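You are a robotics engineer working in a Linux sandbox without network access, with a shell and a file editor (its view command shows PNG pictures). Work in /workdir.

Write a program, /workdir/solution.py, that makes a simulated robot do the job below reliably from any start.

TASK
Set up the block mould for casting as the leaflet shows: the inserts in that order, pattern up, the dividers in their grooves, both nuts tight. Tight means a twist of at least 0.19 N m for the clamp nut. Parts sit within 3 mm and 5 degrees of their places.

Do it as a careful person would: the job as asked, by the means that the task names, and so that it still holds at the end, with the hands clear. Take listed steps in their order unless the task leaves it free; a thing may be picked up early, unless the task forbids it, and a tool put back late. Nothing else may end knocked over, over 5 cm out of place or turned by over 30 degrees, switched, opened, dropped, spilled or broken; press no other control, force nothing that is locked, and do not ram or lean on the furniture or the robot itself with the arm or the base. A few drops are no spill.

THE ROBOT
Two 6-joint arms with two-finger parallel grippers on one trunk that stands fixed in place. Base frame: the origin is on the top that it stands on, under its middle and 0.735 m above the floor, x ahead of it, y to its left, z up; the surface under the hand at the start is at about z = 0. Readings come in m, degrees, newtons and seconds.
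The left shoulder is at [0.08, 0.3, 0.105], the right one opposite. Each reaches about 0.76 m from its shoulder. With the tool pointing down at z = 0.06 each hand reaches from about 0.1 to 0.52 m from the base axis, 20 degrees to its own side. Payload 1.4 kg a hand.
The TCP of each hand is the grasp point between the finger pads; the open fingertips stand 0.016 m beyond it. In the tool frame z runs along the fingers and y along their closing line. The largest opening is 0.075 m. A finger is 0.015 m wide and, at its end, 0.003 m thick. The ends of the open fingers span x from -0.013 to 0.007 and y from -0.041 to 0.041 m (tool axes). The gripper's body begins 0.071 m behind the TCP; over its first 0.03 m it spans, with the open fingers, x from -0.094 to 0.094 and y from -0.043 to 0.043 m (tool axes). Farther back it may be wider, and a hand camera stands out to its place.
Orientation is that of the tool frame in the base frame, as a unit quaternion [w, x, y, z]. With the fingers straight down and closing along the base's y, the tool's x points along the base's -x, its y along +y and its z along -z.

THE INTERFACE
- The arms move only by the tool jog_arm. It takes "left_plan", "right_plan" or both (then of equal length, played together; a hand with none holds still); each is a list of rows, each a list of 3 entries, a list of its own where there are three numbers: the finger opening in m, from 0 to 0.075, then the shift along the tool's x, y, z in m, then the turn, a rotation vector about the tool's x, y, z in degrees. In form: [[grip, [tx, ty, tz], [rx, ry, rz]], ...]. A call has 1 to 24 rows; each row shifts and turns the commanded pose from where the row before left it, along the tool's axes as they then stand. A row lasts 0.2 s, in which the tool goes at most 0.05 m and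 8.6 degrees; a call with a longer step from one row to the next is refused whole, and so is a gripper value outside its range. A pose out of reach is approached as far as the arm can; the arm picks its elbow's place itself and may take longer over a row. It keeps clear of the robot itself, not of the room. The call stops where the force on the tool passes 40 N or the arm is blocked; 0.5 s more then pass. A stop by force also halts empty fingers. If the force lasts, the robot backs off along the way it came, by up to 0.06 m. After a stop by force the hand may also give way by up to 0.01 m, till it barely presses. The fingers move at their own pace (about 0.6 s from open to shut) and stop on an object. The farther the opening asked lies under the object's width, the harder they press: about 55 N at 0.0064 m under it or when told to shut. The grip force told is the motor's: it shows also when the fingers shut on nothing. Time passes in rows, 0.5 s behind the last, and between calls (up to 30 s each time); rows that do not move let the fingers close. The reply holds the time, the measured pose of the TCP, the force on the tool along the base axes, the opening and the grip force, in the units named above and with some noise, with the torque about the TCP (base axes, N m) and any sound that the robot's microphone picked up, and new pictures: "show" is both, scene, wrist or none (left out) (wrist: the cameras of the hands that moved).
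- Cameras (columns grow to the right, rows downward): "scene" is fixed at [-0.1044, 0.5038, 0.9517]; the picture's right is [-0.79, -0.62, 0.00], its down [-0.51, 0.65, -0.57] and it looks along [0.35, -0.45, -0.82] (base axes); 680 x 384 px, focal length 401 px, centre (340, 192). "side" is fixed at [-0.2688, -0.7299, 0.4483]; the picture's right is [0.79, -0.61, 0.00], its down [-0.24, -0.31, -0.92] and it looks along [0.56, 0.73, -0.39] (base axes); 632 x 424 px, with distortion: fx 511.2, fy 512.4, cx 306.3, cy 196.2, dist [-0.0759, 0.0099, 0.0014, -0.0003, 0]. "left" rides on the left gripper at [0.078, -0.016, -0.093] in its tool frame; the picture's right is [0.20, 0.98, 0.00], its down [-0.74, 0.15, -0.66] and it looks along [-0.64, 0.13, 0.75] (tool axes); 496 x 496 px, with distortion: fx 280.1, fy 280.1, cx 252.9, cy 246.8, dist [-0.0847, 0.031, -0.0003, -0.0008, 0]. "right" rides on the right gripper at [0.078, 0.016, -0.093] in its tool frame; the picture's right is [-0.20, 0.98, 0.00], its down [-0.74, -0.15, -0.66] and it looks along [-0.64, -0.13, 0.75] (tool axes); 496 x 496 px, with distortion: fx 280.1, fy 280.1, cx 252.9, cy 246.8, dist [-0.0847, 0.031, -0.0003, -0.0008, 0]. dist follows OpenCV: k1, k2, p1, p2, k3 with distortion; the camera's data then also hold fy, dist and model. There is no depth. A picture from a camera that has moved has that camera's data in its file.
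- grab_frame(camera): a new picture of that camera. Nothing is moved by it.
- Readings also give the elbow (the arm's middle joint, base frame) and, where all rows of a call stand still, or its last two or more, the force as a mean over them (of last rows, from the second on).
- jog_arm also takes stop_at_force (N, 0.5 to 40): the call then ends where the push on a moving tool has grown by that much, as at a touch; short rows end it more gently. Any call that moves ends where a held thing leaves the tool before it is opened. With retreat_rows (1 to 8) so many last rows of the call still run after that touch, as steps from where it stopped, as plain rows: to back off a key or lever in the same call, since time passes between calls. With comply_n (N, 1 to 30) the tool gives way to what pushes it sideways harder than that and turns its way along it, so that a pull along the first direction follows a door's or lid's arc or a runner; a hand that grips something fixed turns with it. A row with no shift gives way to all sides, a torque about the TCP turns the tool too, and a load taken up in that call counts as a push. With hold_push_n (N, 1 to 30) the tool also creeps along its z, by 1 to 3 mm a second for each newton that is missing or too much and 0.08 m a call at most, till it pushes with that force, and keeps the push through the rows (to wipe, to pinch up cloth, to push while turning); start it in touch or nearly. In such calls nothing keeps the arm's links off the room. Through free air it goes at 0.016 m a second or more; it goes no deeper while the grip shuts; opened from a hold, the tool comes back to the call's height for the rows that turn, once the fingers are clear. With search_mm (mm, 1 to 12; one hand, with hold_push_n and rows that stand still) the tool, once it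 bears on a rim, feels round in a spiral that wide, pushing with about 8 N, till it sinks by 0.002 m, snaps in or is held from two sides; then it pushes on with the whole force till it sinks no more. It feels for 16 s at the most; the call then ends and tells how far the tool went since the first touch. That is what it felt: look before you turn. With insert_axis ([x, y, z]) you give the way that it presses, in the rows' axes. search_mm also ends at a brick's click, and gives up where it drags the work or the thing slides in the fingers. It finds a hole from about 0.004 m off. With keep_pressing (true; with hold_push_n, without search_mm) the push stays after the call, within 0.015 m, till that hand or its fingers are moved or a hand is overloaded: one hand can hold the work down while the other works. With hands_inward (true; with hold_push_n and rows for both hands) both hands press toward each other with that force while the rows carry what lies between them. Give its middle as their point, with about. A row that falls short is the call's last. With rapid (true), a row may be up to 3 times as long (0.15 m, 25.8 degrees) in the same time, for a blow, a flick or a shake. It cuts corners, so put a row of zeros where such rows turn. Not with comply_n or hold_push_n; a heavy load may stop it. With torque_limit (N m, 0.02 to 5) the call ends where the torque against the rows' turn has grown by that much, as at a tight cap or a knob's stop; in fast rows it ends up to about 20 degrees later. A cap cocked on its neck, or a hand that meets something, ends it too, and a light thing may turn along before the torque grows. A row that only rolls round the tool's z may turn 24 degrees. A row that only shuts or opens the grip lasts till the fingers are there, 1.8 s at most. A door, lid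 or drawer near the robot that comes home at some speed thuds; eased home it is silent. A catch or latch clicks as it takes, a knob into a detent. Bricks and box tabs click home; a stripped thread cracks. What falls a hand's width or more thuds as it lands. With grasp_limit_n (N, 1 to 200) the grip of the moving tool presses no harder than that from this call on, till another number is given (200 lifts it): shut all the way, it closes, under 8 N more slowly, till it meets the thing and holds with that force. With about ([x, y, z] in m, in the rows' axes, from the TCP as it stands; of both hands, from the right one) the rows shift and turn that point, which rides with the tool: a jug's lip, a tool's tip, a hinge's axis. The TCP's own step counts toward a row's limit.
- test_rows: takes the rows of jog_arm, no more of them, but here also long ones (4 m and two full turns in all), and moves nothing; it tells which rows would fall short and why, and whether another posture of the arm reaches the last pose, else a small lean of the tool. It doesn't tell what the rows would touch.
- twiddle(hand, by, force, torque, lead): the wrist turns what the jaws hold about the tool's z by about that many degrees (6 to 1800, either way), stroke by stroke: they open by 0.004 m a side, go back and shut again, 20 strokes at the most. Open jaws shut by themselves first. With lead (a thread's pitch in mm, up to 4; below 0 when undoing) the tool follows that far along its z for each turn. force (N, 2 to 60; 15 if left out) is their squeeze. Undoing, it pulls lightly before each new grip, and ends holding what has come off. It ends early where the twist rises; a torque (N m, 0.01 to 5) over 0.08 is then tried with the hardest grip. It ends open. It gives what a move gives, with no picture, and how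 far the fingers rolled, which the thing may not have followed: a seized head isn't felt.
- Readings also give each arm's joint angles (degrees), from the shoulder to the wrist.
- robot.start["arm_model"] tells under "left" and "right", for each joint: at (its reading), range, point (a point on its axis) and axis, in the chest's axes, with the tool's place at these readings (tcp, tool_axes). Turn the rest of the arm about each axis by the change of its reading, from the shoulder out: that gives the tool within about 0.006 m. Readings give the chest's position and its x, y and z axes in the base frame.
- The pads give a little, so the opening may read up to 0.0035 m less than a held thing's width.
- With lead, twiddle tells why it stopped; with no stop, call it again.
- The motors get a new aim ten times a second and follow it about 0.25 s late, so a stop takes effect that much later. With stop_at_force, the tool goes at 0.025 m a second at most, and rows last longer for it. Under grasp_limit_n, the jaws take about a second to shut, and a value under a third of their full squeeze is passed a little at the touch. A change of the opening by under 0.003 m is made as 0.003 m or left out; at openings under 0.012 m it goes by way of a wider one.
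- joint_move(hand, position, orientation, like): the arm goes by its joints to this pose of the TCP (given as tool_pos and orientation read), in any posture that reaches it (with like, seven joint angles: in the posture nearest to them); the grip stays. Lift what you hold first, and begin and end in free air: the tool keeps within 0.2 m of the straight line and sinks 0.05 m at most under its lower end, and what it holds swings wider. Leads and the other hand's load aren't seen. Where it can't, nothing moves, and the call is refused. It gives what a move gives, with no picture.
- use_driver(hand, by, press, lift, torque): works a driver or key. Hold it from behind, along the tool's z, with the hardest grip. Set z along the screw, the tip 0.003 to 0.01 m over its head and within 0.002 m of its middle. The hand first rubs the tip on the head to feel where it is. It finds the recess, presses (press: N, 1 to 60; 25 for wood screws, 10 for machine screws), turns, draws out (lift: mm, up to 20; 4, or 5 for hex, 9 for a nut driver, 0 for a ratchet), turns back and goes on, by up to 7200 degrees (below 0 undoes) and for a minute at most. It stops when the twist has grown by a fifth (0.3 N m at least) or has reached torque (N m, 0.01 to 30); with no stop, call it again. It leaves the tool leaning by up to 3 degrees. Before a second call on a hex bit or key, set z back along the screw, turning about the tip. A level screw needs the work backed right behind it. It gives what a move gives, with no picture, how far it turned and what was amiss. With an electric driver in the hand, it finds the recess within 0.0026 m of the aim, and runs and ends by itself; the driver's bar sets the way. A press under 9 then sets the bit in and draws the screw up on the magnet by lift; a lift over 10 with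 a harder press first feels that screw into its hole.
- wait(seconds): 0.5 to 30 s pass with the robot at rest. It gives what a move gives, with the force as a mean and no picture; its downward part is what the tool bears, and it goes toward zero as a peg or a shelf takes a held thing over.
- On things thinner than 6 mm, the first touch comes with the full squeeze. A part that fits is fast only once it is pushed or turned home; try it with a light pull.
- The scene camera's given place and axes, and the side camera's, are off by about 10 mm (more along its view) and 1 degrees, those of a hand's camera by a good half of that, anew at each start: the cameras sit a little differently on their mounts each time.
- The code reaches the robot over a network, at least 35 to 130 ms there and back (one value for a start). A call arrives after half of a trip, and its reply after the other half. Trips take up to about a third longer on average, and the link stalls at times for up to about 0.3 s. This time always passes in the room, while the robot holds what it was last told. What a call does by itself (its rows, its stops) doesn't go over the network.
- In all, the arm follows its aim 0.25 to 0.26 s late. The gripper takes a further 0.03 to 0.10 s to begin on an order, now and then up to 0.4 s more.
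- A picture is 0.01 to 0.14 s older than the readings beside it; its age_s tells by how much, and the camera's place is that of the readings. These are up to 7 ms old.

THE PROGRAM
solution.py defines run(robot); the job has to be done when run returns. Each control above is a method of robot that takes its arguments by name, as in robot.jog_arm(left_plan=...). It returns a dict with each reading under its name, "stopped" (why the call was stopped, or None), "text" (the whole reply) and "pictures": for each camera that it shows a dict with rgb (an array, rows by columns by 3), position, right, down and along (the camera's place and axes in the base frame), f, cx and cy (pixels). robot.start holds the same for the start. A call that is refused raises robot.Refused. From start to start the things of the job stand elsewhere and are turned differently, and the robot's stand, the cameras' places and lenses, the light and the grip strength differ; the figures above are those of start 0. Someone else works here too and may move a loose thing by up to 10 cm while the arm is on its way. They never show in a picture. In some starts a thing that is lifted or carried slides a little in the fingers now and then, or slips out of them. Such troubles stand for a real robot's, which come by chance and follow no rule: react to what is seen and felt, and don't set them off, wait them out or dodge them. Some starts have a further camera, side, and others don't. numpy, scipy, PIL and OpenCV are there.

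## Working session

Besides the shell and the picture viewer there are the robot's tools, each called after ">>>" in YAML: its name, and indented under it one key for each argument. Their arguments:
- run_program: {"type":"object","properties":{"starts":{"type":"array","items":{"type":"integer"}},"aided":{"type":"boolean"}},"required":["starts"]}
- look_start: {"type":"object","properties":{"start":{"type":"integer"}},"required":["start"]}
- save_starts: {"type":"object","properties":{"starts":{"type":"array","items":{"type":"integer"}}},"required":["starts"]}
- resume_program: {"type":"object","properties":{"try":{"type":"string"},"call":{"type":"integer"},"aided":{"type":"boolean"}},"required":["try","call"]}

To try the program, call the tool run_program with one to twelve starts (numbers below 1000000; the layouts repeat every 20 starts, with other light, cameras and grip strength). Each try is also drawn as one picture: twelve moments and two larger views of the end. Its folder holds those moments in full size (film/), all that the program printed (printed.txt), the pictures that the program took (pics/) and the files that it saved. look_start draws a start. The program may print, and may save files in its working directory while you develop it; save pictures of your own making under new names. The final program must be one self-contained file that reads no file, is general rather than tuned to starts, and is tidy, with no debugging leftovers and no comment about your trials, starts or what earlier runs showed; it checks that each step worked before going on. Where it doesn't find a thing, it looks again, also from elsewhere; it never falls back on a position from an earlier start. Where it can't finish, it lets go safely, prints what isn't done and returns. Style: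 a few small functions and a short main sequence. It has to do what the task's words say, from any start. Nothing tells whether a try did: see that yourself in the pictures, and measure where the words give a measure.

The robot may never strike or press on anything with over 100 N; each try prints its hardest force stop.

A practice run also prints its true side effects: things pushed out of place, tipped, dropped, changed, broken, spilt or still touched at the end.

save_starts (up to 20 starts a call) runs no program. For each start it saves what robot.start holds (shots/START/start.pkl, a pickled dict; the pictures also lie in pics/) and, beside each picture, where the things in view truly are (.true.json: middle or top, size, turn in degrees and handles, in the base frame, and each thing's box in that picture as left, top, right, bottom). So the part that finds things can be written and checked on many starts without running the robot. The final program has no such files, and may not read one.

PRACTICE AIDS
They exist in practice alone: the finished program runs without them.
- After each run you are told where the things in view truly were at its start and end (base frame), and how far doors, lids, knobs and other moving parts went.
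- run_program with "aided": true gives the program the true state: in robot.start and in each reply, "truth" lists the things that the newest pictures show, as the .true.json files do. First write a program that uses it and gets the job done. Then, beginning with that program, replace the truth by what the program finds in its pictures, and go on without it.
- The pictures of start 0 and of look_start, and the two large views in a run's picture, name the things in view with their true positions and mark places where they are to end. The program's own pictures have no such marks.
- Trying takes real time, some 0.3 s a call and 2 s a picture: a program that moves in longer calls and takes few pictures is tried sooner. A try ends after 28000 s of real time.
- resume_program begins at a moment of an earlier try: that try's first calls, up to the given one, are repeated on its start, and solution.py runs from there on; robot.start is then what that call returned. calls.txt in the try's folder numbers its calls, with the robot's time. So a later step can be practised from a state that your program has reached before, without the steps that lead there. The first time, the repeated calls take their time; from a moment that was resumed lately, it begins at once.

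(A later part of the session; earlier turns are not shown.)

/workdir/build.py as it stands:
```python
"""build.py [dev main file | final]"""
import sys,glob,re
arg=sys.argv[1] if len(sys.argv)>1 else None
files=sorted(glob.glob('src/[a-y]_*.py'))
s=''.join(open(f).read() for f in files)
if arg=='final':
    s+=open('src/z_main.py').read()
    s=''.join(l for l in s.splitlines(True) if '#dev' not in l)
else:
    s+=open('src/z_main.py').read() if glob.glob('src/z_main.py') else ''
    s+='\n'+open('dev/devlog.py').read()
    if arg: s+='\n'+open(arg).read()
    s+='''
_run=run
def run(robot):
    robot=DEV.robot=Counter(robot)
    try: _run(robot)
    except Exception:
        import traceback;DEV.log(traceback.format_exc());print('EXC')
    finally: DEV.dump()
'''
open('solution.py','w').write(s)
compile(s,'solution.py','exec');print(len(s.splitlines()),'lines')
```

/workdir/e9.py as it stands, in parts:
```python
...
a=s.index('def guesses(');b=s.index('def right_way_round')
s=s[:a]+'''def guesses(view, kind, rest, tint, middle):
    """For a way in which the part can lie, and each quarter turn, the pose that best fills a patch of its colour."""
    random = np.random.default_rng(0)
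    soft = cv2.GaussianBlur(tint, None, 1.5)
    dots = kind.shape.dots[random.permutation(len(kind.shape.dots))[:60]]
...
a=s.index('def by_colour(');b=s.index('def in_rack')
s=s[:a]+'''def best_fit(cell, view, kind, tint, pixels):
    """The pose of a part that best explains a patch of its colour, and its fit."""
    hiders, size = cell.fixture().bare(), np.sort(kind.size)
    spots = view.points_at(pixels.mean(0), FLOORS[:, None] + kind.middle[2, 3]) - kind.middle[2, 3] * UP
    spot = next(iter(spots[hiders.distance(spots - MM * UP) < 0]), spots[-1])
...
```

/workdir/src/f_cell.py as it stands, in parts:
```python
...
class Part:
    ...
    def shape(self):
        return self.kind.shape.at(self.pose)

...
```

>>> run_program:
  starts: [130,121,123,125,131,133,136,137,138,120,124,127]

```text
start 130: the program ran to its end; ended at 1370 s after 873 calls; force stops 0; side effects: none; picture: runs/034_start130/film.png
truly, at the start (base frame, m): flower insert middle [0.272, 0.506, 0.019], turned 50.0 degrees; pyramid insert middle [0.177, 0.547, 0.019], turned 117.0 degrees; ring insert middle [0.212, 0.037, 0.019], turned 41.0 degrees; grooved rail middle [0.352, 0.405, 0.029], turned -89.0 degrees; clamp bar middle [0.38, -0.19, 0.021], turned -91.0 degrees; grooved rail middle [0.411, 0.372, 0.029], turned 94.0 degrees; clamp bar middle [0.44, -0.19, 0.021], turned -89.0 degrees; divider middle [0.26, -0.105, 0.029], turned -90.0 degrees; divider middle [0.26, -0.15, 0.029], turned -90.0 degrees; divider middle [0.26, -0.195, 0.029], turned -90.0 degrees; divider middle [0.26, -0.24, 0.029], turned -90.0 degrees; clamp nut middle [0.206, -0.278, 0.017], turned -95.0 degrees; clamp nut middle [0.377, -0.334, 0.017], turned -54.0 degrees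; mould base middle [0.33, 0.11, 0.045], turned -90.0 degrees; block mould work board middle [0.35, 0.11, 0.011], turned -90.0 degrees; leaflet middle [0.652, 0.069, 0.133], turned -89.0 degrees
truly, at the end (base frame, m): flower insert middle [0.33, 0.168, 0.027], turned 0.0 degrees; pyramid insert middle [0.33, 0.112, 0.027], turned 90.0 degrees; ring insert middle [0.33, 0.056, 0.027], turned 0.0 degrees; grooved rail middle [0.366, 0.111, 0.042], turned 90.0 degrees; clamp bar middle [0.291, 0.111, 0.066], turned -90.0 degrees; grooved rail middle [0.293, 0.112, 0.042], turned -90.0 degrees; clamp bar middle [0.367, 0.111, 0.066], turned -90.0 degrees; divider middle [0.33, 0.195, 0.042], turned -90.0 degrees; divider middle [0.33, 0.139, 0.042], turned -90.0 degrees; divider middle [0.329, 0.084, 0.042], turned -90.0 degrees; divider middle [0.33, 0.028, 0.042], turned -90.0 degrees; clamp nut middle [0.291, 0.111, 0.078], turned 41.0 degrees; clamp nut middle [0.367, 0.111, 0.078], turned -7.0 degrees; mould base middle [0.329, 0.111, 0.045], turned -90.0 degrees
The mould is set up.

start 121: the program ran to its end; ended at 1739 s after 1015 calls; force stops 0; side effects: none; picture: runs/034_start121/film.png
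truly, at the start (base frame, m): flower insert middle [0.246, 0.635, 0.019], turned -19.0 degrees; pyramid insert middle [0.142, 0.534, 0.01], turned -73.0 degrees; ring insert middle [0.264, 0.25, 0.019], turned 15.0 degrees; grooved rail middle [0.544, 0.554, 0.029], turned -98.0 degrees; clamp bar middle [0.43, -0.09, 0.021], turned -91.0 degrees; grooved rail middle [0.385, 0.502, 0.029], turned 86.0 degrees; clamp bar middle [0.49, -0.09, 0.021], turned -89.0 degrees; divider middle [0.31, -0.005, 0.029], turned -90.0 degrees; divider middle [0.31, -0.05, 0.029], turned -90.0 degrees; divider middle [0.31, -0.095, 0.029], turned -90.0 degrees; divider middle [0.31, -0.14, 0.029], turned -90.0 degrees; clamp nut middle [0.242, -0.176, 0.017], turned -152.0 degrees; clamp nut middle [0.342, -0.238, 0.017], turned 124.0 degrees; mould base middle [0.38, 0.21, 0.045], turned -90.0 degrees; block mould work board middle [0.4, 0.21, 0.011], turned -90.0 degrees; leaflet middle [0.701, 0.168, 0.133], turned -87.0 degrees
truly, at the end (base frame, m): flower insert middle [0.379, 0.266, 0.027], turned 179.0 degrees; pyramid insert middle [0.38, 0.209, 0.027], turned 180.0 degrees; ring insert middle [0.379, 0.153, 0.027], turned 0.0 degrees; grooved rail middle [0.416, 0.209, 0.042], turned 90.0 degrees; clamp bar middle [0.342, 0.211, 0.066], turned -90.0 degrees; grooved rail middle [0.343, 0.209, 0.042], turned -91.0 degrees; clamp bar middle [0.418, 0.21, 0.066], turned -90.0 degrees; divider middle [0.379, 0.294, 0.042], turned -90.0 degrees; divider middle [0.378, 0.181, 0.042], turned -91.0 degrees; divider middle [0.379, 0.237, 0.042], turned -90.0 degrees; divider middle [0.378, 0.125, 0.042], turned -90.0 degrees; clamp nut middle [0.417, 0.209, 0.078], turned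 -154.0 degrees; clamp nut middle [0.341, 0.21, 0.078], turned -140.0 degrees; mould base middle [0.379, 0.21, 0.045], turned -91.0 degrees; block mould work board middle [0.4, 0.21, 0.011], turned -90.0 degrees
Another attempt at the nut: the nut does not go in.
Another attempt at the nut: the mould is not where it was.
The mould is set up.

start 123: the program ran to its end; ended at 1305 s after 796 calls; force stops 0; side effects: none; picture: runs/034_start123/film.png
truly, at the start (base frame, m): flower insert middle [0.131, 0.177, 0.01], turned -26.0 degrees; pyramid insert middle [0.234, 0.391, 0.019], turned -180.0 degrees; ring insert middle [0.276, 0.141, 0.019], turned 105.0 degrees; grooved rail middle [0.343, 0.376, 0.029], turned 104.0 degrees; clamp bar middle [0.38, -0.34, 0.021], turned -91.0 degrees; grooved rail middle [0.46, 0.246, 0.029], turned 69.0 degrees; clamp bar middle [0.44, -0.34, 0.021], turned -89.0 degrees; divider middle [0.26, -0.255, 0.029], turned -90.0 degrees; divider middle [0.26, -0.3, 0.029], turned -90.0 degrees; divider middle [0.26, -0.345, 0.029], turned -90.0 degrees; divider middle [0.26, -0.39, 0.029], turned -90.0 degrees; clamp nut middle [0.173, -0.476, 0.017], turned 123.0 degrees; clamp nut middle [0.325, -0.298, 0.017], turned 123.0 degrees; block mould work board middle [0.35, -0.04, 0.011], turned -90.0 degrees; mould base middle [0.33, -0.04, 0.045], turned -90.0 degrees; leaflet middle [0.654, -0.066, 0.133], turned -87.0 degrees
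truly, at the end (base frame, m): flower insert middle [0.329, 0.015, 0.027], turned -90.0 degrees; pyramid insert middle [0.328, -0.041, 0.027], turned 90.0 degrees; ring insert middle [0.329, -0.097, 0.027], turned 90.0 degrees; grooved rail middle [0.365, -0.041, 0.042], turned 90.0 degrees; clamp bar middle [0.29, -0.041, 0.066], turned 90.0 degrees; grooved rail middle [0.292, -0.041, 0.042], turned -90.0 degrees; clamp bar middle [0.367, -0.041, 0.066], turned 90.0 degrees; divider middle [0.329, -0.125, 0.042], turned -90.0 degrees; divider middle [0.329, 0.043, 0.042], turned -91.0 degrees; divider middle [0.329, -0.013, 0.042], turned -90.0 degrees; divider middle [0.329, -0.069, 0.042], turned -90.0 degrees; clamp nut middle [0.291, -0.04, 0.078], turned -139.0 degrees; clamp nut middle [0.367, -0.041, 0.078], turned -80.0 degrees
The mould is set up.

start 125: the program ran to its end; ended at 1372 s after 801 calls; force stops 0; side effects: none; picture: runs/034_start125/film.png
truly, at the start (base frame, m): flower insert middle [0.241, 0.232, 0.019], turned 75.0 degrees; pyramid insert middle [0.15, 0.445, 0.015], turned -107.0 degrees; ring insert middle [0.175, 0.365, 0.019], turned 163.0 degrees; grooved rail middle [0.346, 0.474, 0.029], turned -64.0 degrees; clamp bar middle [0.38, -0.24, 0.021], turned -91.0 degrees; grooved rail middle [0.506, 0.304, 0.029], turned 102.0 degrees; clamp bar middle [0.44, -0.24, 0.021], turned -89.0 degrees; divider middle [0.26, -0.155, 0.029], turned -90.0 degrees; divider middle [0.26, -0.2, 0.029], turned -90.0 degrees; divider middle [0.26, -0.245, 0.029], turned -90.0 degrees; divider middle [0.26, -0.29, 0.029], turned -90.0 degrees; clamp nut middle [0.289, -0.124, 0.017], turned 176.0 degrees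; clamp nut middle [0.49, -0.308, 0.017], turned -38.0 degrees; mould base middle [0.33, 0.06, 0.045], turned -90.0 degrees; block mould work board middle [0.35, 0.06, 0.011], turned -90.0 degrees; leaflet middle [0.655, 0.06, 0.133], turned -90.0 degrees
truly, at the end (base frame, m): flower insert middle [0.331, 0.117, 0.027], turned 0.0 degrees; pyramid insert middle [0.331, 0.061, 0.027], turned -90.0 degrees; ring insert middle [0.331, 0.005, 0.027], turned 0.0 degrees; grooved rail middle [0.294, 0.061, 0.042], turned -90.0 degrees; clamp bar middle [0.369, 0.06, 0.066], turned -90.0 degrees; grooved rail middle [0.367, 0.06, 0.042], turned 90.0 degrees; clamp bar middle [0.293, 0.06, 0.066], turned -90.0 degrees; divider middle [0.331, 0.145, 0.042], turned -90.0 degrees; divider middle [0.331, 0.089, 0.042], turned -90.0 degrees; divider middle [0.331, -0.023, 0.042], turned -91.0 degrees; divider middle [0.33, 0.033, 0.042], turned -90.0 degrees; clamp nut middle [0.368, 0.061, 0.078], turned 168.0 degrees; clamp nut middle [0.292, 0.061, 0.078], turned -5.0 degrees
Another attempt at the pyramid insert: the fingers met something.
The mould is set up.

start 131: the program ran to its end; ended at 1362 s after 852 calls; force stops 0; side effects: none; picture: runs/034_start131/film.png
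truly, at the start (base frame, m): flower insert middle [0.212, 0.293, 0.017], turned -98.0 degrees; pyramid insert middle [0.305, 0.227, 0.019], turned 155.0 degrees; ring insert middle [0.239, 0.094, 0.019], turned -100.0 degrees; grooved rail middle [0.402, 0.205, 0.029], turned -89.0 degrees; clamp bar middle [0.43, -0.39, 0.021], turned -91.0 degrees; grooved rail middle [0.523, 0.264, 0.029], turned 65.0 degrees; clamp bar middle [0.49, -0.39, 0.021], turned -89.0 degrees; divider middle [0.31, -0.305, 0.029], turned -90.0 degrees; divider middle [0.31, -0.35, 0.029], turned -90.0 degrees; divider middle [0.31, -0.395, 0.029], turned -90.0 degrees; divider middle [0.31, -0.44, 0.029], turned -90.0 degrees; clamp nut middle [0.094, -0.475, 0.008], turned -157.0 degrees; clamp nut middle [0.381, -0.397, 0.017], turned -166.0 degrees; block mould work board middle [0.4, -0.09, 0.011], turned -90.0 degrees; mould base middle [0.38, -0.09, 0.045], turned -90.0 degrees; leaflet middle [0.702, -0.098, 0.133], turned -91.0 degrees
truly, at the end (base frame, m): flower insert middle [0.379, -0.034, 0.027], turned -90.0 degrees; pyramid insert middle [0.379, -0.091, 0.027], turned 179.0 degrees; ring insert middle [0.379, -0.146, 0.027], turned -90.0 degrees; grooved rail middle [0.342, -0.09, 0.042], turned -90.0 degrees; clamp bar middle [0.341, -0.091, 0.066], turned -90.0 degrees; grooved rail middle [0.415, -0.091, 0.042], turned 90.0 degrees; clamp bar middle [0.416, -0.091, 0.066], turned 90.0 degrees; divider middle [0.378, -0.119, 0.042], turned -90.0 degrees; divider middle [0.378, -0.174, 0.042], turned -90.0 degrees; divider middle [0.378, -0.006, 0.042], turned -90.0 degrees; divider middle [0.378, -0.063, 0.042], turned -91.0 degrees; clamp nut middle [0.341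, -0.09, 0.078], turned 133.0 degrees; clamp nut middle [0.417, -0.09, 0.078], turned 126.0 degrees
The mould is set up.

start 133: the program ran to its end; ended at 1409 s after 816 calls; force stops 0; side effects: none; picture: runs/034_start133/film.png
truly, at the start (base frame, m): flower insert middle [0.326, 0.351, 0.019], turned -14.0 degrees; pyramid insert middle [0.203, 0.249, 0.015], turned 180.0 degrees; ring insert middle [0.273, 0.263, 0.019], turned -82.0 degrees; grooved rail middle [0.419, 0.394, 0.029], turned 96.0 degrees; clamp bar middle [0.43, -0.24, 0.021], turned -91.0 degrees; grooved rail middle [0.549, 0.3, 0.029], turned 75.0 degrees; clamp bar middle [0.49, -0.24, 0.021], turned -89.0 degrees; divider middle [0.31, -0.155, 0.029], turned -90.0 degrees; divider middle [0.31, -0.2, 0.029], turned -90.0 degrees; divider middle [0.31, -0.245, 0.029], turned -90.0 degrees; divider middle [0.31, -0.29, 0.029], turned -90.0 degrees; clamp nut middle [0.32, -0.374, 0.017], turned 125.0 degrees; clamp nut middle [0.383, -0.36, 0.017], turned 58.0 degrees; mould base middle [0.38, 0.06, 0.045], turned -90.0 degrees; block mould work board middle [0.4, 0.06, 0.011], turned -90.0 degrees; leaflet middle [0.716, 0.102, 0.133], turned -90.0 degrees
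truly, at the end (base frame, m): flower insert middle [0.381, 0.117, 0.027], turned -90.0 degrees; pyramid insert middle [0.381, 0.061, 0.027], turned 90.0 degrees; ring insert middle [0.381, 0.005, 0.027], turned -90.0 degrees; grooved rail middle [0.417, 0.06, 0.042], turned 90.0 degrees; clamp bar middle [0.419, 0.06, 0.066], turned -90.0 degrees; grooved rail middle [0.344, 0.061, 0.042], turned -90.0 degrees; clamp bar middle [0.343, 0.06, 0.066], turned -90.0 degrees; divider middle [0.38, 0.145, 0.042], turned -90.0 degrees; divider middle [0.381, 0.089, 0.042], turned -90.0 degrees; divider middle [0.38, 0.033, 0.042], turned -90.0 degrees; divider middle [0.381, -0.023, 0.042], turned -90.0 degrees; clamp nut middle [0.343, 0.061, 0.078], turned 109.0 degrees; clamp nut middle [0.419, 0.061, 0.078], turned -150.0 degrees
The mould is set up.

start 136: the program ran to its end; ended at 1547 s after 831 calls; force stops 0; side effects: none; picture: runs/034_start136/film.png
truly, at the start (base frame, m): flower insert middle [0.24, 0.248, 0.019], turned -24.0 degrees; pyramid insert middle [0.231, 0.447, 0.019], turned -112.0 degrees; ring insert middle [0.326, 0.466, 0.017], turned 12.0 degrees; grooved rail middle [0.39, 0.283, 0.029], turned -79.0 degrees; clamp bar middle [0.43, -0.29, 0.021], turned -91.0 degrees; grooved rail middle [0.517, 0.396, 0.029], turned -75.0 degrees; clamp bar middle [0.49, -0.29, 0.021], turned -89.0 degrees; divider middle [0.31, -0.205, 0.029], turned -90.0 degrees; divider middle [0.31, -0.25, 0.029], turned -90.0 degrees; divider middle [0.31, -0.295, 0.029], turned -90.0 degrees; divider middle [0.31, -0.34, 0.029], turned -90.0 degrees; clamp nut middle [0.278, -0.074, 0.017], turned -169.0 degrees; clamp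 nut middle [0.554, -0.342, 0.017], turned -151.0 degrees; mould base middle [0.38, 0.01, 0.045], turned -90.0 degrees; block mould work board middle [0.4, 0.01, 0.011], turned -90.0 degrees; leaflet middle [0.701, 0.046, 0.133], turned -89.0 degrees
truly, at the end (base frame, m): flower insert middle [0.38, 0.067, 0.027], turned 179.0 degrees; pyramid insert middle [0.38, 0.012, 0.027], turned -91.0 degrees; ring insert middle [0.38, -0.044, 0.027], turned 179.0 degrees; grooved rail middle [0.416, 0.011, 0.042], turned 90.0 degrees; clamp bar middle [0.418, 0.011, 0.066], turned -90.0 degrees; grooved rail middle [0.343, 0.012, 0.042], turned -90.0 degrees; clamp bar middle [0.342, 0.012, 0.066], turned 90.0 degrees; divider middle [0.379, 0.095, 0.042], turned -90.0 degrees; divider middle [0.379, 0.04, 0.042], turned -91.0 degrees; divider middle [0.379, -0.016, 0.042], turned -91.0 degrees; divider middle [0.378, -0.072, 0.042], turned -91.0 degrees; clamp nut middle [0.342, 0.011, 0.078], turned -14.0 degrees; clamp nut middle [0.418, 0.011, 0.078], turned -149.0 degrees
The mould is set up.

start 137: the program ran to its end; ended at 1507 s after 885 calls; force stops 0; side effects: none; picture: runs/034_start137/film.png
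truly, at the start (base frame, m): flower insert middle [0.252, 0.23, 0.019], turned -20.0 degrees; pyramid insert middle [0.316, 0.46, 0.019], turned 58.0 degrees; ring insert middle [0.156, 0.481, 0.01], turned -8.0 degrees; grooved rail middle [0.402, 0.405, 0.029], turned -89.0 degrees; clamp bar middle [0.43, -0.19, 0.021], turned -91.0 degrees; grooved rail middle [0.454, 0.516, 0.029], turned -97.0 degrees; clamp bar middle [0.49, -0.19, 0.021], turned -89.0 degrees; divider middle [0.31, -0.105, 0.029], turned -90.0 degrees; divider middle [0.31, -0.15, 0.029], turned -90.0 degrees; divider middle [0.31, -0.195, 0.029], turned -90.0 degrees; divider middle [0.31, -0.24, 0.029], turned -90.0 degrees; clamp nut middle [0.247, -0.309, 0.017], turned -136.0 degrees; clamp nut middle [0.362, -0.338, 0.017], turned -15.0 degrees; mould base middle [0.38, 0.11, 0.045], turned -90.0 degrees; block mould work board middle [0.4, 0.11, 0.011], turned -90.0 degrees; leaflet middle [0.703, 0.128, 0.133], turned -91.0 degrees
truly, at the end (base frame, m): flower insert middle [0.381, 0.168, 0.027], turned -90.0 degrees; pyramid insert middle [0.381, 0.112, 0.027], turned 90.0 degrees; ring insert middle [0.38, 0.055, 0.027], turned 180.0 degrees; grooved rail middle [0.343, 0.111, 0.042], turned -90.0 degrees; clamp bar middle [0.343, 0.112, 0.066], turned -90.0 degrees; grooved rail middle [0.417, 0.111, 0.042], turned 90.0 degrees; clamp bar middle [0.418, 0.11, 0.066], turned -90.0 degrees; divider middle [0.38, 0.195, 0.042], turned -90.0 degrees; divider middle [0.38, 0.139, 0.042], turned -90.0 degrees; divider middle [0.381, 0.083, 0.042], turned -90.0 degrees; divider middle [0.38, 0.027, 0.042], turned -90.0 degrees; clamp nut middle [0.418, 0.111, 0.078], turned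 179.0 degrees; clamp nut middle [0.342, 0.111, 0.078], turned -9.0 degrees; beaded border cast middle [0.18, 0.385, -0.216], turned 2.0 degrees; mould base middle [0.38, 0.111, 0.045], turned -90.0 degrees
The mould is set up.

start 138: the program ran to its end; ended at 1456 s after 948 calls; force stops 0; side effects: none; picture: runs/034_start138/film.png
truly, at the start (base frame, m): flower insert middle [0.245, 0.142, 0.019], turned -133.0 degrees; pyramid insert middle [0.235, 0.307, 0.019], turned 173.0 degrees; ring insert middle [0.249, 0.032, 0.019], turned -107.0 degrees; grooved rail middle [0.402, 0.255, 0.029], turned -89.0 degrees; clamp bar middle [0.43, -0.34, 0.021], turned -91.0 degrees; grooved rail middle [0.503, 0.225, 0.029], turned 54.0 degrees; clamp bar middle [0.49, -0.34, 0.021], turned -89.0 degrees; divider middle [0.31, -0.255, 0.029], turned -90.0 degrees; divider middle [0.31, -0.3, 0.029], turned -90.0 degrees; divider middle [0.31, -0.345, 0.029], turned -90.0 degrees; divider middle [0.31, -0.39, 0.029], turned -90.0 degrees; clamp nut middle [0.179, -0.131, 0.008], turned -146.0 degrees; clamp nut middle [0.375, -0.387, 0.017], turned 150.0 degrees; block mould work board middle [0.4, -0.04, 0.011], turned -90.0 degrees; mould base middle [0.38, -0.04, 0.045], turned -90.0 degrees; leaflet middle [0.711, -0.063, 0.133], turned -89.0 degrees
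truly, at the end (base frame, m): flower insert middle [0.38, 0.017, 0.027], turned 180.0 degrees; pyramid insert middle [0.379, -0.04, 0.027], turned 90.0 degrees; ring insert middle [0.379, -0.095, 0.027], turned -90.0 degrees; grooved rail middle [0.415, -0.039, 0.042], turned 90.0 degrees; clamp bar middle [0.342, -0.039, 0.066], turned -90.0 degrees; grooved rail middle [0.342, -0.039, 0.042], turned -90.0 degrees; clamp bar middle [0.418, -0.041, 0.066], turned 90.0 degrees; divider middle [0.378, -0.123, 0.042], turned -91.0 degrees; divider middle [0.378, -0.067, 0.042], turned -91.0 degrees; divider middle [0.379, -0.012, 0.042], turned -90.0 degrees; divider middle [0.379, 0.044, 0.042], turned -90.0 degrees; clamp nut middle [0.417, -0.04, 0.078], turned 157.0 degrees; clamp nut middle [0.341, -0.04, 0.078], turned -84.0 degrees
Another attempt at the flower insert: the way is not clear.
The mould is set up.

start 120: the program ran to its end; ended at 1543 s after 1023 calls; force stops 0; side effects: none; picture: runs/034_start120/film.png
truly, at the start (base frame, m): flower insert middle [0.171, 0.205, 0.019], turned -82.0 degrees; pyramid insert middle [0.162, 0.373, 0.017], turned 146.0 degrees; ring insert middle [0.15, -0.075, 0.014], turned 90.0 degrees; grooved rail middle [0.341, 0.423, 0.029], turned -85.0 degrees; clamp bar middle [0.38, -0.29, 0.021], turned -91.0 degrees; grooved rail middle [0.506, 0.352, 0.029], turned 165.0 degrees; clamp bar middle [0.44, -0.29, 0.021], turned -89.0 degrees; divider middle [0.26, -0.205, 0.029], turned -90.0 degrees; divider middle [0.26, -0.25, 0.029], turned -90.0 degrees; divider middle [0.26, -0.295, 0.029], turned -90.0 degrees; divider middle [0.26, -0.34, 0.029], turned -90.0 degrees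; clamp nut middle [0.16, -0.415, 0.01], turned 81.0 degrees; clamp nut middle [0.355, -0.449, 0.011], turned -164.0 degrees; mould base middle [0.33, 0.01, 0.045], turned -90.0 degrees; block mould work board middle [0.35, 0.01, 0.011], turned -90.0 degrees; leaflet middle [0.653, -0.005, 0.133], turned -90.0 degrees
truly, at the end (base frame, m): flower insert middle [0.329, 0.066, 0.027], turned 180.0 degrees; pyramid insert middle [0.329, 0.01, 0.027], turned 180.0 degrees; ring insert middle [0.328, -0.046, 0.027], turned 180.0 degrees; grooved rail middle [0.292, 0.009, 0.042], turned -90.0 degrees; clamp bar middle [0.366, 0.01, 0.066], turned -90.0 degrees; grooved rail middle [0.365, 0.009, 0.042], turned 90.0 degrees; clamp bar middle [0.291, 0.01, 0.066], turned -90.0 degrees; divider middle [0.329, 0.094, 0.042], turned -90.0 degrees; divider middle [0.328, 0.038, 0.042], turned -90.0 degrees; divider middle [0.329, -0.018, 0.042], turned -90.0 degrees; divider middle [0.328, -0.075, 0.042], turned -90.0 degrees; clamp nut middle [0.29, 0.01, 0.078], turned -22.0 degrees; clamp nut middle [0.366, 0.01, 0.078], turned -94.0 degrees
Another attempt at the pyramid insert: the fingers met something.
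Another attempt at the ring insert: the way is not clear.
The mould is set up.

start 124: the program ran to its end; ended at 1491 s after 890 calls; force stops 0; side effects: none; picture: runs/034_start124/film.png
truly, at the start (base frame, m): flower insert middle [0.215, 0.085, 0.017], turned 64.0 degrees; pyramid insert middle [0.27, 0.285, 0.019], turned 101.0 degrees; ring insert middle [0.308, 0.15, 0.019], turned -151.0 degrees; grooved rail middle [0.409, 0.276, 0.029], turned 81.0 degrees; clamp bar middle [0.43, -0.39, 0.021], turned -91.0 degrees; grooved rail middle [0.51, 0.222, 0.029], turned 76.0 degrees; clamp bar middle [0.49, -0.39, 0.021], turned -89.0 degrees; divider middle [0.31, -0.305, 0.029], turned -90.0 degrees; divider middle [0.31, -0.35, 0.029], turned -90.0 degrees; divider middle [0.31, -0.395, 0.029], turned -90.0 degrees; divider middle [0.31, -0.44, 0.029], turned -90.0 degrees; clamp nut middle [0.186, -0.466, 0.008], turned -102.0 degrees; clamp nut middle [0.579, -0.393, 0.017], turned -4.0 degrees; mould base middle [0.38, -0.09, 0.045], turned -90.0 degrees; block mould work board middle [0.4, -0.09, 0.011], turned -90.0 degrees
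truly, at the end (base frame, m): flower insert middle [0.379, -0.034, 0.027], turned -90.0 degrees; pyramid insert middle [0.379, -0.09, 0.027], turned 180.0 degrees; ring insert middle [0.379, -0.145, 0.027], turned -90.0 degrees; grooved rail middle [0.415, -0.089, 0.042], turned 90.0 degrees; clamp bar middle [0.341, -0.09, 0.066], turned 90.0 degrees; grooved rail middle [0.342, -0.089, 0.042], turned -90.0 degrees; clamp bar middle [0.416, -0.089, 0.066], turned 90.0 degrees; divider middle [0.379, -0.118, 0.042], turned -91.0 degrees; divider middle [0.378, -0.173, 0.042], turned -90.0 degrees; divider middle [0.378, -0.062, 0.042], turned -90.0 degrees; divider middle [0.38, -0.006, 0.042], turned -90.0 degrees; clamp nut middle [0.417, -0.09, 0.078], turned -37.0 degrees; clamp nut middle [0.341, -0.09, 0.078], turned -46.0 degrees
The mould is set up.

start 127: the program ran to its end; ended at 1266 s after 794 calls; force stops 0; side effects: none; picture: runs/034_start127/film.png
truly, at the start (base frame, m): flower insert middle [0.228, 0.5, 0.019], turned 36.0 degrees; pyramid insert middle [0.167, 0.325, 0.018], turned 155.0 degrees; ring insert middle [0.199, 0.125, 0.019], turned 173.0 degrees; grooved rail middle [0.333, 0.451, 0.029], turned -104.0 degrees; clamp bar middle [0.38, -0.14, 0.021], turned -91.0 degrees; grooved rail middle [0.498, 0.492, 0.029], turned 90.0 degrees; clamp bar middle [0.44, -0.14, 0.021], turned -89.0 degrees; divider middle [0.26, -0.055, 0.029], turned -90.0 degrees; divider middle [0.26, -0.1, 0.029], turned -90.0 degrees; divider middle [0.26, -0.145, 0.029], turned -90.0 degrees; divider middle [0.26, -0.19, 0.029], turned -90.0 degrees; clamp nut middle [0.092, 0.04, 0.008], turned -4.0 degrees; clamp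 nut middle [0.399, -0.302, 0.011], turned 177.0 degrees; mould base middle [0.33, 0.16, 0.045], turned -90.0 degrees; block mould work board middle [0.35, 0.16, 0.011], turned -90.0 degrees; leaflet middle [0.648, 0.065, 0.133], turned -89.0 degrees
truly, at the end (base frame, m): flower insert middle [0.329, 0.217, 0.027], turned -90.0 degrees; pyramid insert middle [0.33, 0.161, 0.027], turned -90.0 degrees; ring insert middle [0.33, 0.104, 0.027], turned 90.0 degrees; grooved rail middle [0.366, 0.16, 0.042], turned 90.0 degrees; clamp bar middle [0.368, 0.161, 0.066], turned -90.0 degrees; grooved rail middle [0.293, 0.16, 0.042], turned -90.0 degrees; clamp bar middle [0.292, 0.16, 0.066], turned -90.0 degrees; divider middle [0.329, 0.188, 0.042], turned -90.0 degrees; divider middle [0.329, 0.244, 0.042], turned -90.0 degrees; divider middle [0.329, 0.132, 0.042], turned -90.0 degrees; divider middle [0.329, 0.076, 0.042], turned -89.0 degrees; clamp nut middle [0.368, 0.161, 0.078], turned 52.0 degrees; clamp nut middle [0.292, 0.161, 0.078], turned -67.0 degrees; mould base middle [0.33, 0.161, 0.045], turned -90.0 degrees; block mould work board middle [0.35, 0.16, 0.011], turned -90.0 degrees
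Another attempt at the ring insert: the ring insert is not where it was.
The mould is set up.
```

```bash
cd /workdir && ls runs/034_start130 runs/034_start130/film && ls runs/034_start130/pics | wc -l && tail -30 runs/034_start130/calls.txt | cut -c1-260; grep -rl "beaded border" shots runs/*/*.txt start0 2>/dev/null | head
```

```text
runs/034_start130:
calls.txt
film
film.png
pics
printed.txt
solution.py

runs/034_start130/film:
00_0s.png
01_35s.png
02_96s.png
03_142s.png
04_202s.png
05_320s.png
06_445s.png
07_691s.png
08_810s.png
09_950s.png
10_1174s.png
11_1370s.png
356
844 1337.4 s jog_arm
845 1338.1 s joint_move
846 1338.9 s jog_arm
847 1339.9 s jog_arm
848 1340.8 s jog_arm
849 1340.9 s grab_frame
850 1345.2 s jog_arm
851 1346.2 s jog_arm
852 1347.1 s jog_arm
853 1348.1 s jog_arm
854 1349.1 s jog_arm
855 1350.1 s jog_arm
856 1351.0 s jog_arm
857 1352.0 s jog_arm
858 1353.0 s jog_arm
859 1353.9 s jog_arm
860 1354.9 s jog_arm
861 1355.8 s jog_arm
862 1356.8 s jog_arm
863 1357.8 s jog_arm
864 1358.7 s jog_arm
865 1359.7 s jog_arm
866 1360.7 s jog_arm
867 1361.7 s jog_arm
868 1362.6 s jog_arm
869 1363.6 s jog_arm
870 1364.4 s jog_arm
871 1365.3 s jog_arm
872 1366.7 s jog_arm
873 1370.1 s jog_arm
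```

View /workdir/runs/034_start137/film.png

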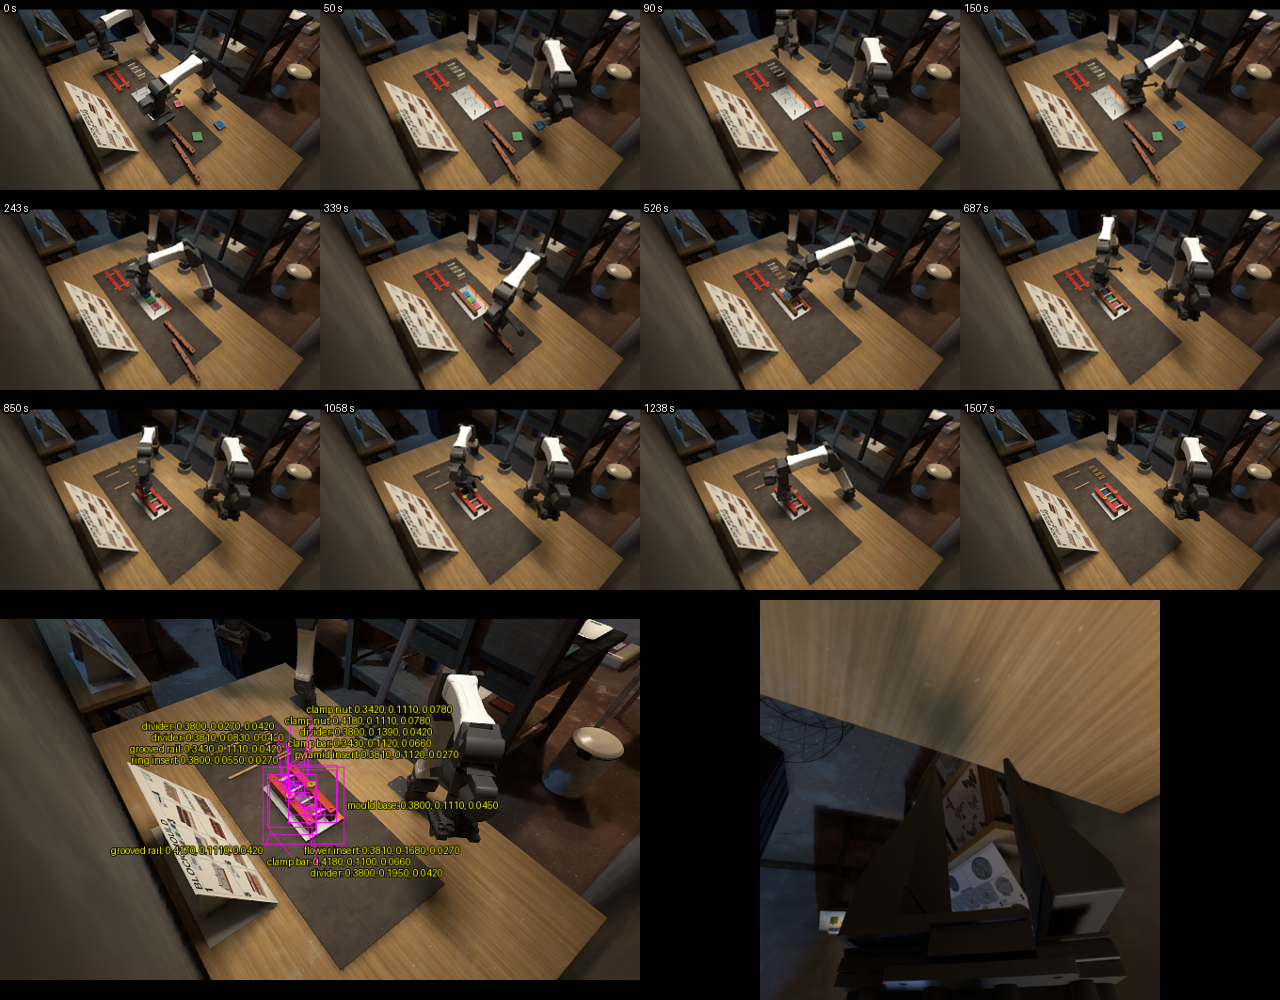

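```bash
cd /workdir && ls runs/034_start130/pics | tail -4 && python3 - <<'EOF'
import cv2,glob,numpy as np
ims=[]
for s in [130,121,123,125,131,133,136,137,138,120,124,127]:
    f=sorted(glob.glob(f'runs/034_start{s}/pics/*.png'))[-1]
    im=cv2.imread(f);im=(255*(im/255.)**0.75).astype(np.uint8)
    im=cv2.resize(im[:400],None,fx=0.9,fy=0.9,interpolation=cv2.INTER_AREA)
    cv2.putText(im,str(s),(5,22),0,0.8,(0,255,255),2);ims.append(im)
h=min(i.shape[0] for i in ims);w=min(i.shape[1] for i in ims)
ims=[i[:h,:w] for i in ims]
cv2.imwrite('v/a.png',np.vstack([np.hstack(ims[i:i+4]) for i in range(0,12,4)]))
EOF
grep -h "wrench" runs/033_start10[0246]/log.txt | cut -c1-200 | head -24
```

```text
902_left.json
902_left.png
909_left.json
909_left.png
   wrench [0.02 0.07 0.2  0.21 0.18 0.2  0.14 0.2  0.2  0.25 0.21 0.22 0.3  0.34 0.45 0.43 0.52]
   wrench [ 0.11  0.14  0.19  0.21  0.24  0.28  0.28  0.25  0.22  0.19  0.18  0.04  0.07 -0.07 -0.02  0.06  0.17  0.28  0.34  0.36]
   wrench [0.19 0.34 0.44 0.44 0.49]
   wrench [0.22 0.15 0.16 0.22 0.28 0.46 0.24 0.32 0.44 0.36 0.42 0.39 0.37 0.52]
   wrench [0.09 0.14 0.13 0.16 0.18 0.22 0.24 0.28 0.28 0.36 0.4  0.5 ]
   wrench [0.09 0.18 0.21 0.16 0.26 0.22 0.22 0.27 0.36 0.36 0.38 0.35 0.44 0.47 0.58]
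   wrench [ 0.15  0.24  0.28  0.28  0.3   0.28  0.31  0.36  0.37  0.3   0.29  0.28  0.22  0.21  0.15  0.08  0.03 -0.05  0.05  0.15]
   wrench [0.18 0.4  0.45 0.48 0.5 ]
   wrench [0.09 0.12 0.19 0.16 0.2  0.31 0.28 0.29 0.33 0.36 0.27 0.4  0.43 0.43 0.48 0.57]
   wrench [0.12 0.07 0.18 0.23 0.22 0.23 0.22 0.34 0.28 0.31 0.37 0.39 0.44 0.41 0.44 0.4  0.35 0.24 0.22 0.25]
   wrench [-0.1  -0.02  0.14  0.23  0.44  0.45  0.52]
```

View /workdir/v/a.png

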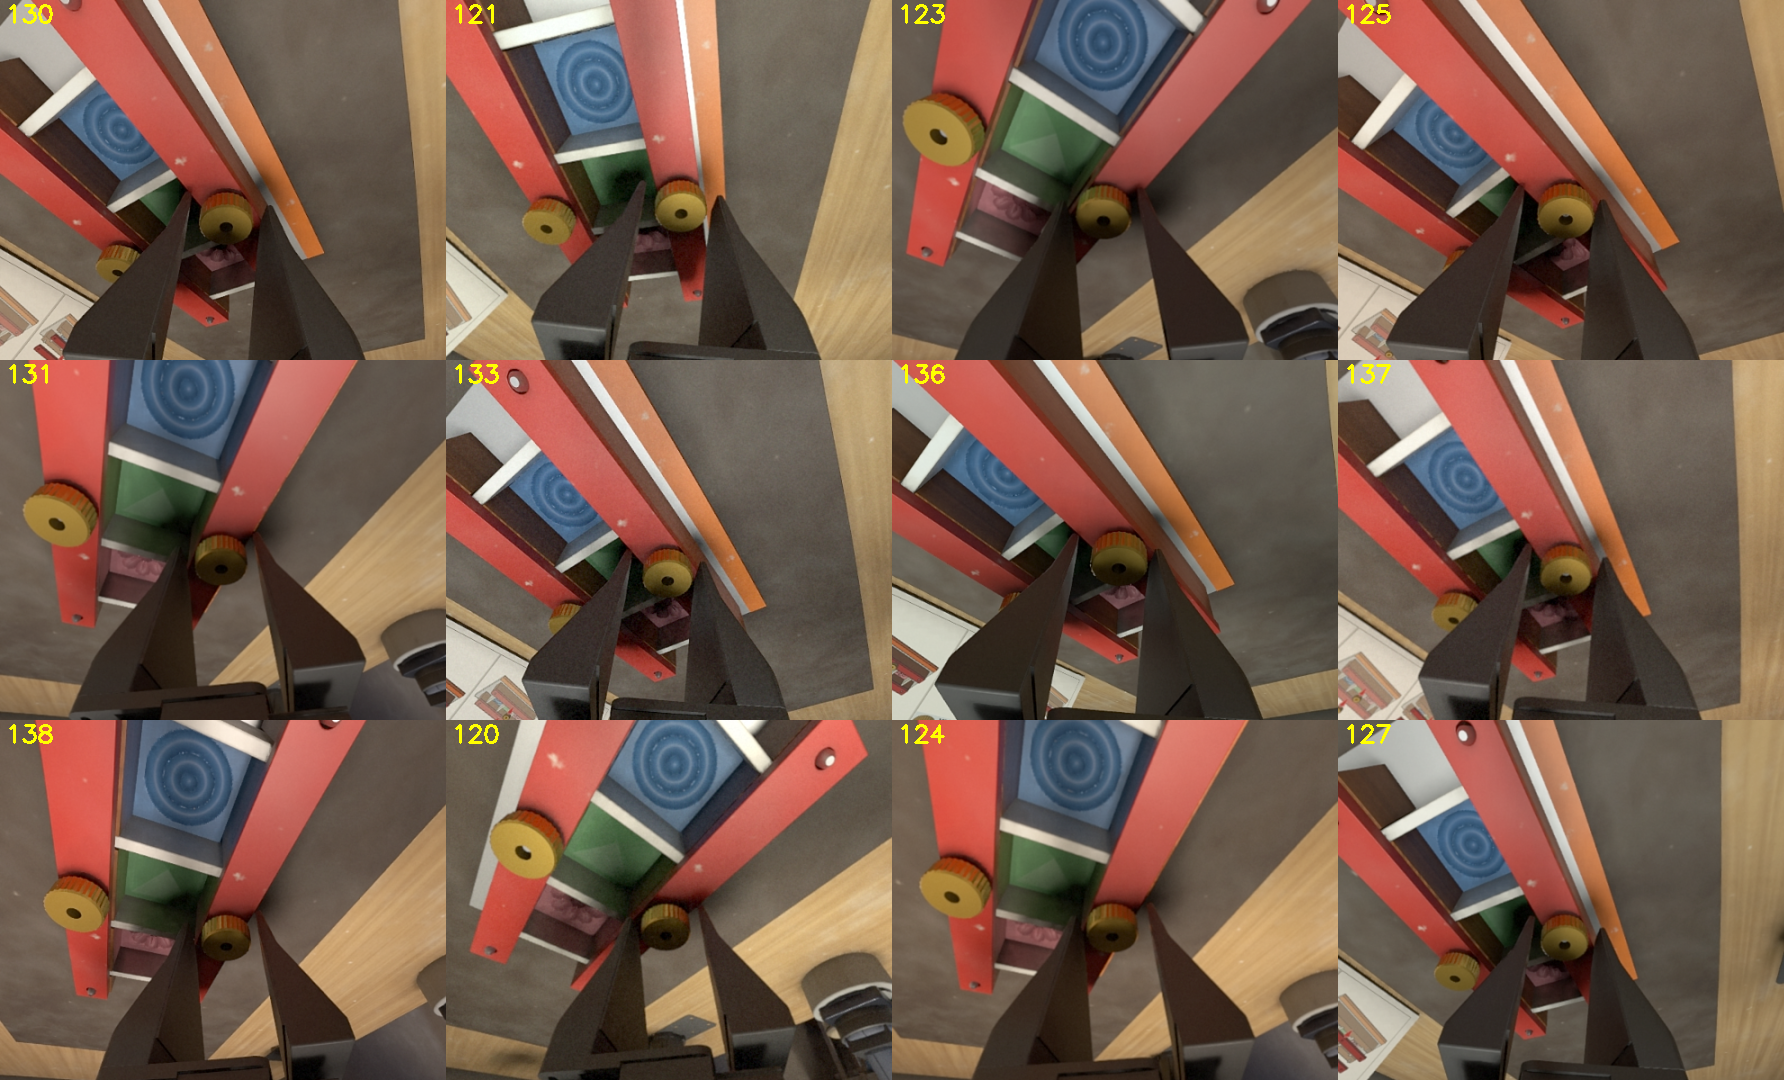

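```bash
cd /workdir && cat > dev/twistcheck.py <<'EOF'
import numpy as np
from scipy.spatial.transform import Rotation
def run(robot):
    r=robot.start
    side=min(('left','right'),key=lambda s:r[s+'_width'])
    print(side,r[side+'_width'],r[side+'_moment'])
    def nut():
        t=robot.grab_frame(camera=side).get('truth') or []
        t=t if isinstance(t,list) else t.get('things',t)
        p=np.array(r[side+'_tool_pos'])
        ns=[x for x in t if 'nut' in str(x.get('name'))]
        if not ns: return None
        x=min(ns,key=lambda x:np.linalg.norm(np.array(x['middle'])[:2]-p[:2]))
        return [v for k,v in x.items() if 'turn' in k][0]
    def go(deg,n,grip,look):
        nonlocal r
        out=[]
        for i in range(n):
            R=Rotation.from_quat(np.roll(r[side+'_orientation'],-1)).as_matrix()
            ax=(R.T@[0,0,1.])*deg
            r=robot.jog_arm(**{side+'_plan':[[grip,[0,0,0],ax.tolist()],[grip,[0,0,0],[0,0,0]]]},about=[-0.0025,0,0.009])
            out.append('%.2f'%r[side+'_moment'][2]+('@%s'%nut() if look and i%2 else ''))
        return ' '.join(out)
    try: print('angle',nut())
    except Exception as e:
        print(repr(e),str(robot.grab_frame(camera=side).get('truth'))[:600]);nut=lambda:None
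    print('undo',go(2,24,0.0,True))
    print('redo',go(-2,24,0.0,True))
    r=robot.jog_arm(**{side+'_plan':[[0.04,[0,0,0],[0,0,0]]]})
    print('free undo',go(2,16,0.04,False))
    print('free redo',go(-2,16,0.04,False))
EOF
cp dev/twistcheck.py solution.py; for s in 130 131 138; do tail -5 runs/034_start$s/calls.txt; done
```

```text
869 1363.6 s jog_arm
870 1364.4 s jog_arm
871 1365.3 s jog_arm
872 1366.7 s jog_arm
873 1370.1 s jog_arm
848 1354.0 s jog_arm
849 1354.7 s jog_arm
850 1355.7 s jog_arm
851 1357.1 s jog_arm
852 1361.7 s jog_arm
944 1447.8 s jog_arm
945 1448.5 s jog_arm
946 1449.3 s jog_arm
947 1450.7 s jog_arm
948 1455.7 s jog_arm
```

>>> resume_program:
  try: "034_start130"
  call: 870
  aided: true

```text
start 130: the program ran to its end; ended at 1443 s after 83 calls; force stops 0; side effects: none; picture: runs/035_start130/film.png
truly, at the start (base frame, m): flower insert middle [0.272, 0.506, 0.019], turned 50.0 degrees; pyramid insert middle [0.177, 0.547, 0.019], turned 117.0 degrees; ring insert middle [0.212, 0.037, 0.019], turned 41.0 degrees; grooved rail middle [0.352, 0.405, 0.029], turned -89.0 degrees; clamp bar middle [0.38, -0.19, 0.021], turned -91.0 degrees; grooved rail middle [0.411, 0.372, 0.029], turned 94.0 degrees; clamp bar middle [0.44, -0.19, 0.021], turned -89.0 degrees; divider middle [0.26, -0.105, 0.029], turned -90.0 degrees; divider middle [0.26, -0.15, 0.029], turned -90.0 degrees; divider middle [0.26, -0.195, 0.029], turned -90.0 degrees; divider middle [0.26, -0.24, 0.029], turned -90.0 degrees; clamp nut middle [0.206, -0.278, 0.017], turned -95.0 degrees; clamp nut middle [0.377, -0.334, 0.017], turned -54.0 degrees; mould base middle [0.33, 0.11, 0.045], turned -90.0 degrees; block mould work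 board middle [0.35, 0.11, 0.011], turned -90.0 degrees; leaflet middle [0.652, 0.069, 0.133], turned -89.0 degrees
truly, at the end (base frame, m): flower insert middle [0.33, 0.168, 0.027], turned 0.0 degrees; pyramid insert middle [0.33, 0.112, 0.027], turned 90.0 degrees; ring insert middle [0.33, 0.056, 0.027], turned 0.0 degrees; grooved rail middle [0.366, 0.111, 0.042], turned 90.0 degrees; clamp bar middle [0.291, 0.111, 0.066], turned -90.0 degrees; grooved rail middle [0.293, 0.112, 0.042], turned -90.0 degrees; clamp bar middle [0.367, 0.111, 0.066], turned -90.0 degrees; divider middle [0.33, 0.195, 0.042], turned -90.0 degrees; divider middle [0.33, 0.139, 0.042], turned -90.0 degrees; divider middle [0.328, 0.084, 0.042], turned -90.0 degrees; divider middle [0.33, 0.028, 0.042], turned -90.0 degrees; clamp nut middle [0.291, 0.111, 0.078], turned 44.0 degrees; clamp nut middle [0.367, 0.111, 0.078], turned -7.0 degrees; mould base middle [0.329, 0.111, 0.045], turned -90.0 degrees; block mould work board middle [0.35, 0.11, 0.011], turned -90.0 degrees; leaflet middle [0.652, 0.069, 0.133], turned -89.0 degrees
left 0.0243 [-0.11, 0.02, 0.03]
KeyError('middle') [{'name': 'flower insert', 'centre': [0.33, 0.168, 0.027], 'size': [0.049, 0.049, 0.019], 'yaw': 0.0, 'tilt': 0, 'foot_top_z': [0.017, 0.036]}, {'name': 'pyramid insert', 'centre': [0.33, 0.112, 0.027], 'size': [0.049, 0.049, 0.019], 'yaw': 90.0, 'tilt': 0, 'foot_top_z': [0.017, 0.036]}, {'name': 'ring insert', 'centre': [0.33, 0.056, 0.027], 'size': [0.049, 0.049, 0.019], 'yaw': 0.0, 'tilt': 0, 'foot_top_z': [0.017, 0.036]}, {'name': 'grooved rail', 'centre': [0.366, 0.111, 0.042], 'size': [0.226, 0.022, 0.04], 'yaw': 90.0, 'tilt': 0, 'foot_top_z': [0.022, 0.062]}, {'name': 'clamp bar', 'cent
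undo -0.09 -0.18@None -0.36 -0.31@None -0.33 -0.31@None -0.24 -0.25@None -0.24 -0.18@None -0.16 -0.13@None -0.16 -0.15@None -0.10 -0.11@None -0.11 -0.06@None -0.09 -0.10@None -0.08 -0.08@None -0.03 -0.07@None
redo 0.02 0.09@None 0.09 0.04@None 0.06 0.04@None 0.06 0.03@None 0.14 0.11@None 0.11 0.08@None 0.08 0.15@None 0.10 0.21@None 0.19 0.20@None 0.23 0.29@None 0.30 0.37@None 0.41 0.42@None
free undo -0.05 0.00 0.01 0.01 -0.05 -0.04 -0.01 0.00 0.00 0.03 0.00 -0.01 -0.01 -0.03 0.00 -0.01
free redo 0.01 0.01 0.02 -0.01 0.01 0.00 0.00 0.04 0.03 0.05 0.00 -0.01 0.04 0.01 0.03 0.00
```

```bash
cd /workdir && python3 build.py final && cmp solution.py bak/final_034.py && cmp solution.py runs/034_start130/solution.py && echo same; cat runs/034_start121/printed.txt; awk '{print $4}' runs/034_start121/calls.txt | sort | uniq -c
```

```text
1781 lines
same
Another attempt at the nut: the nut does not go in.
Another attempt at the nut: the mould is not where it was.
The mould is set up.
    234 grab_frame
    737 jog_arm
     15 joint_move
     29 test_rows
```

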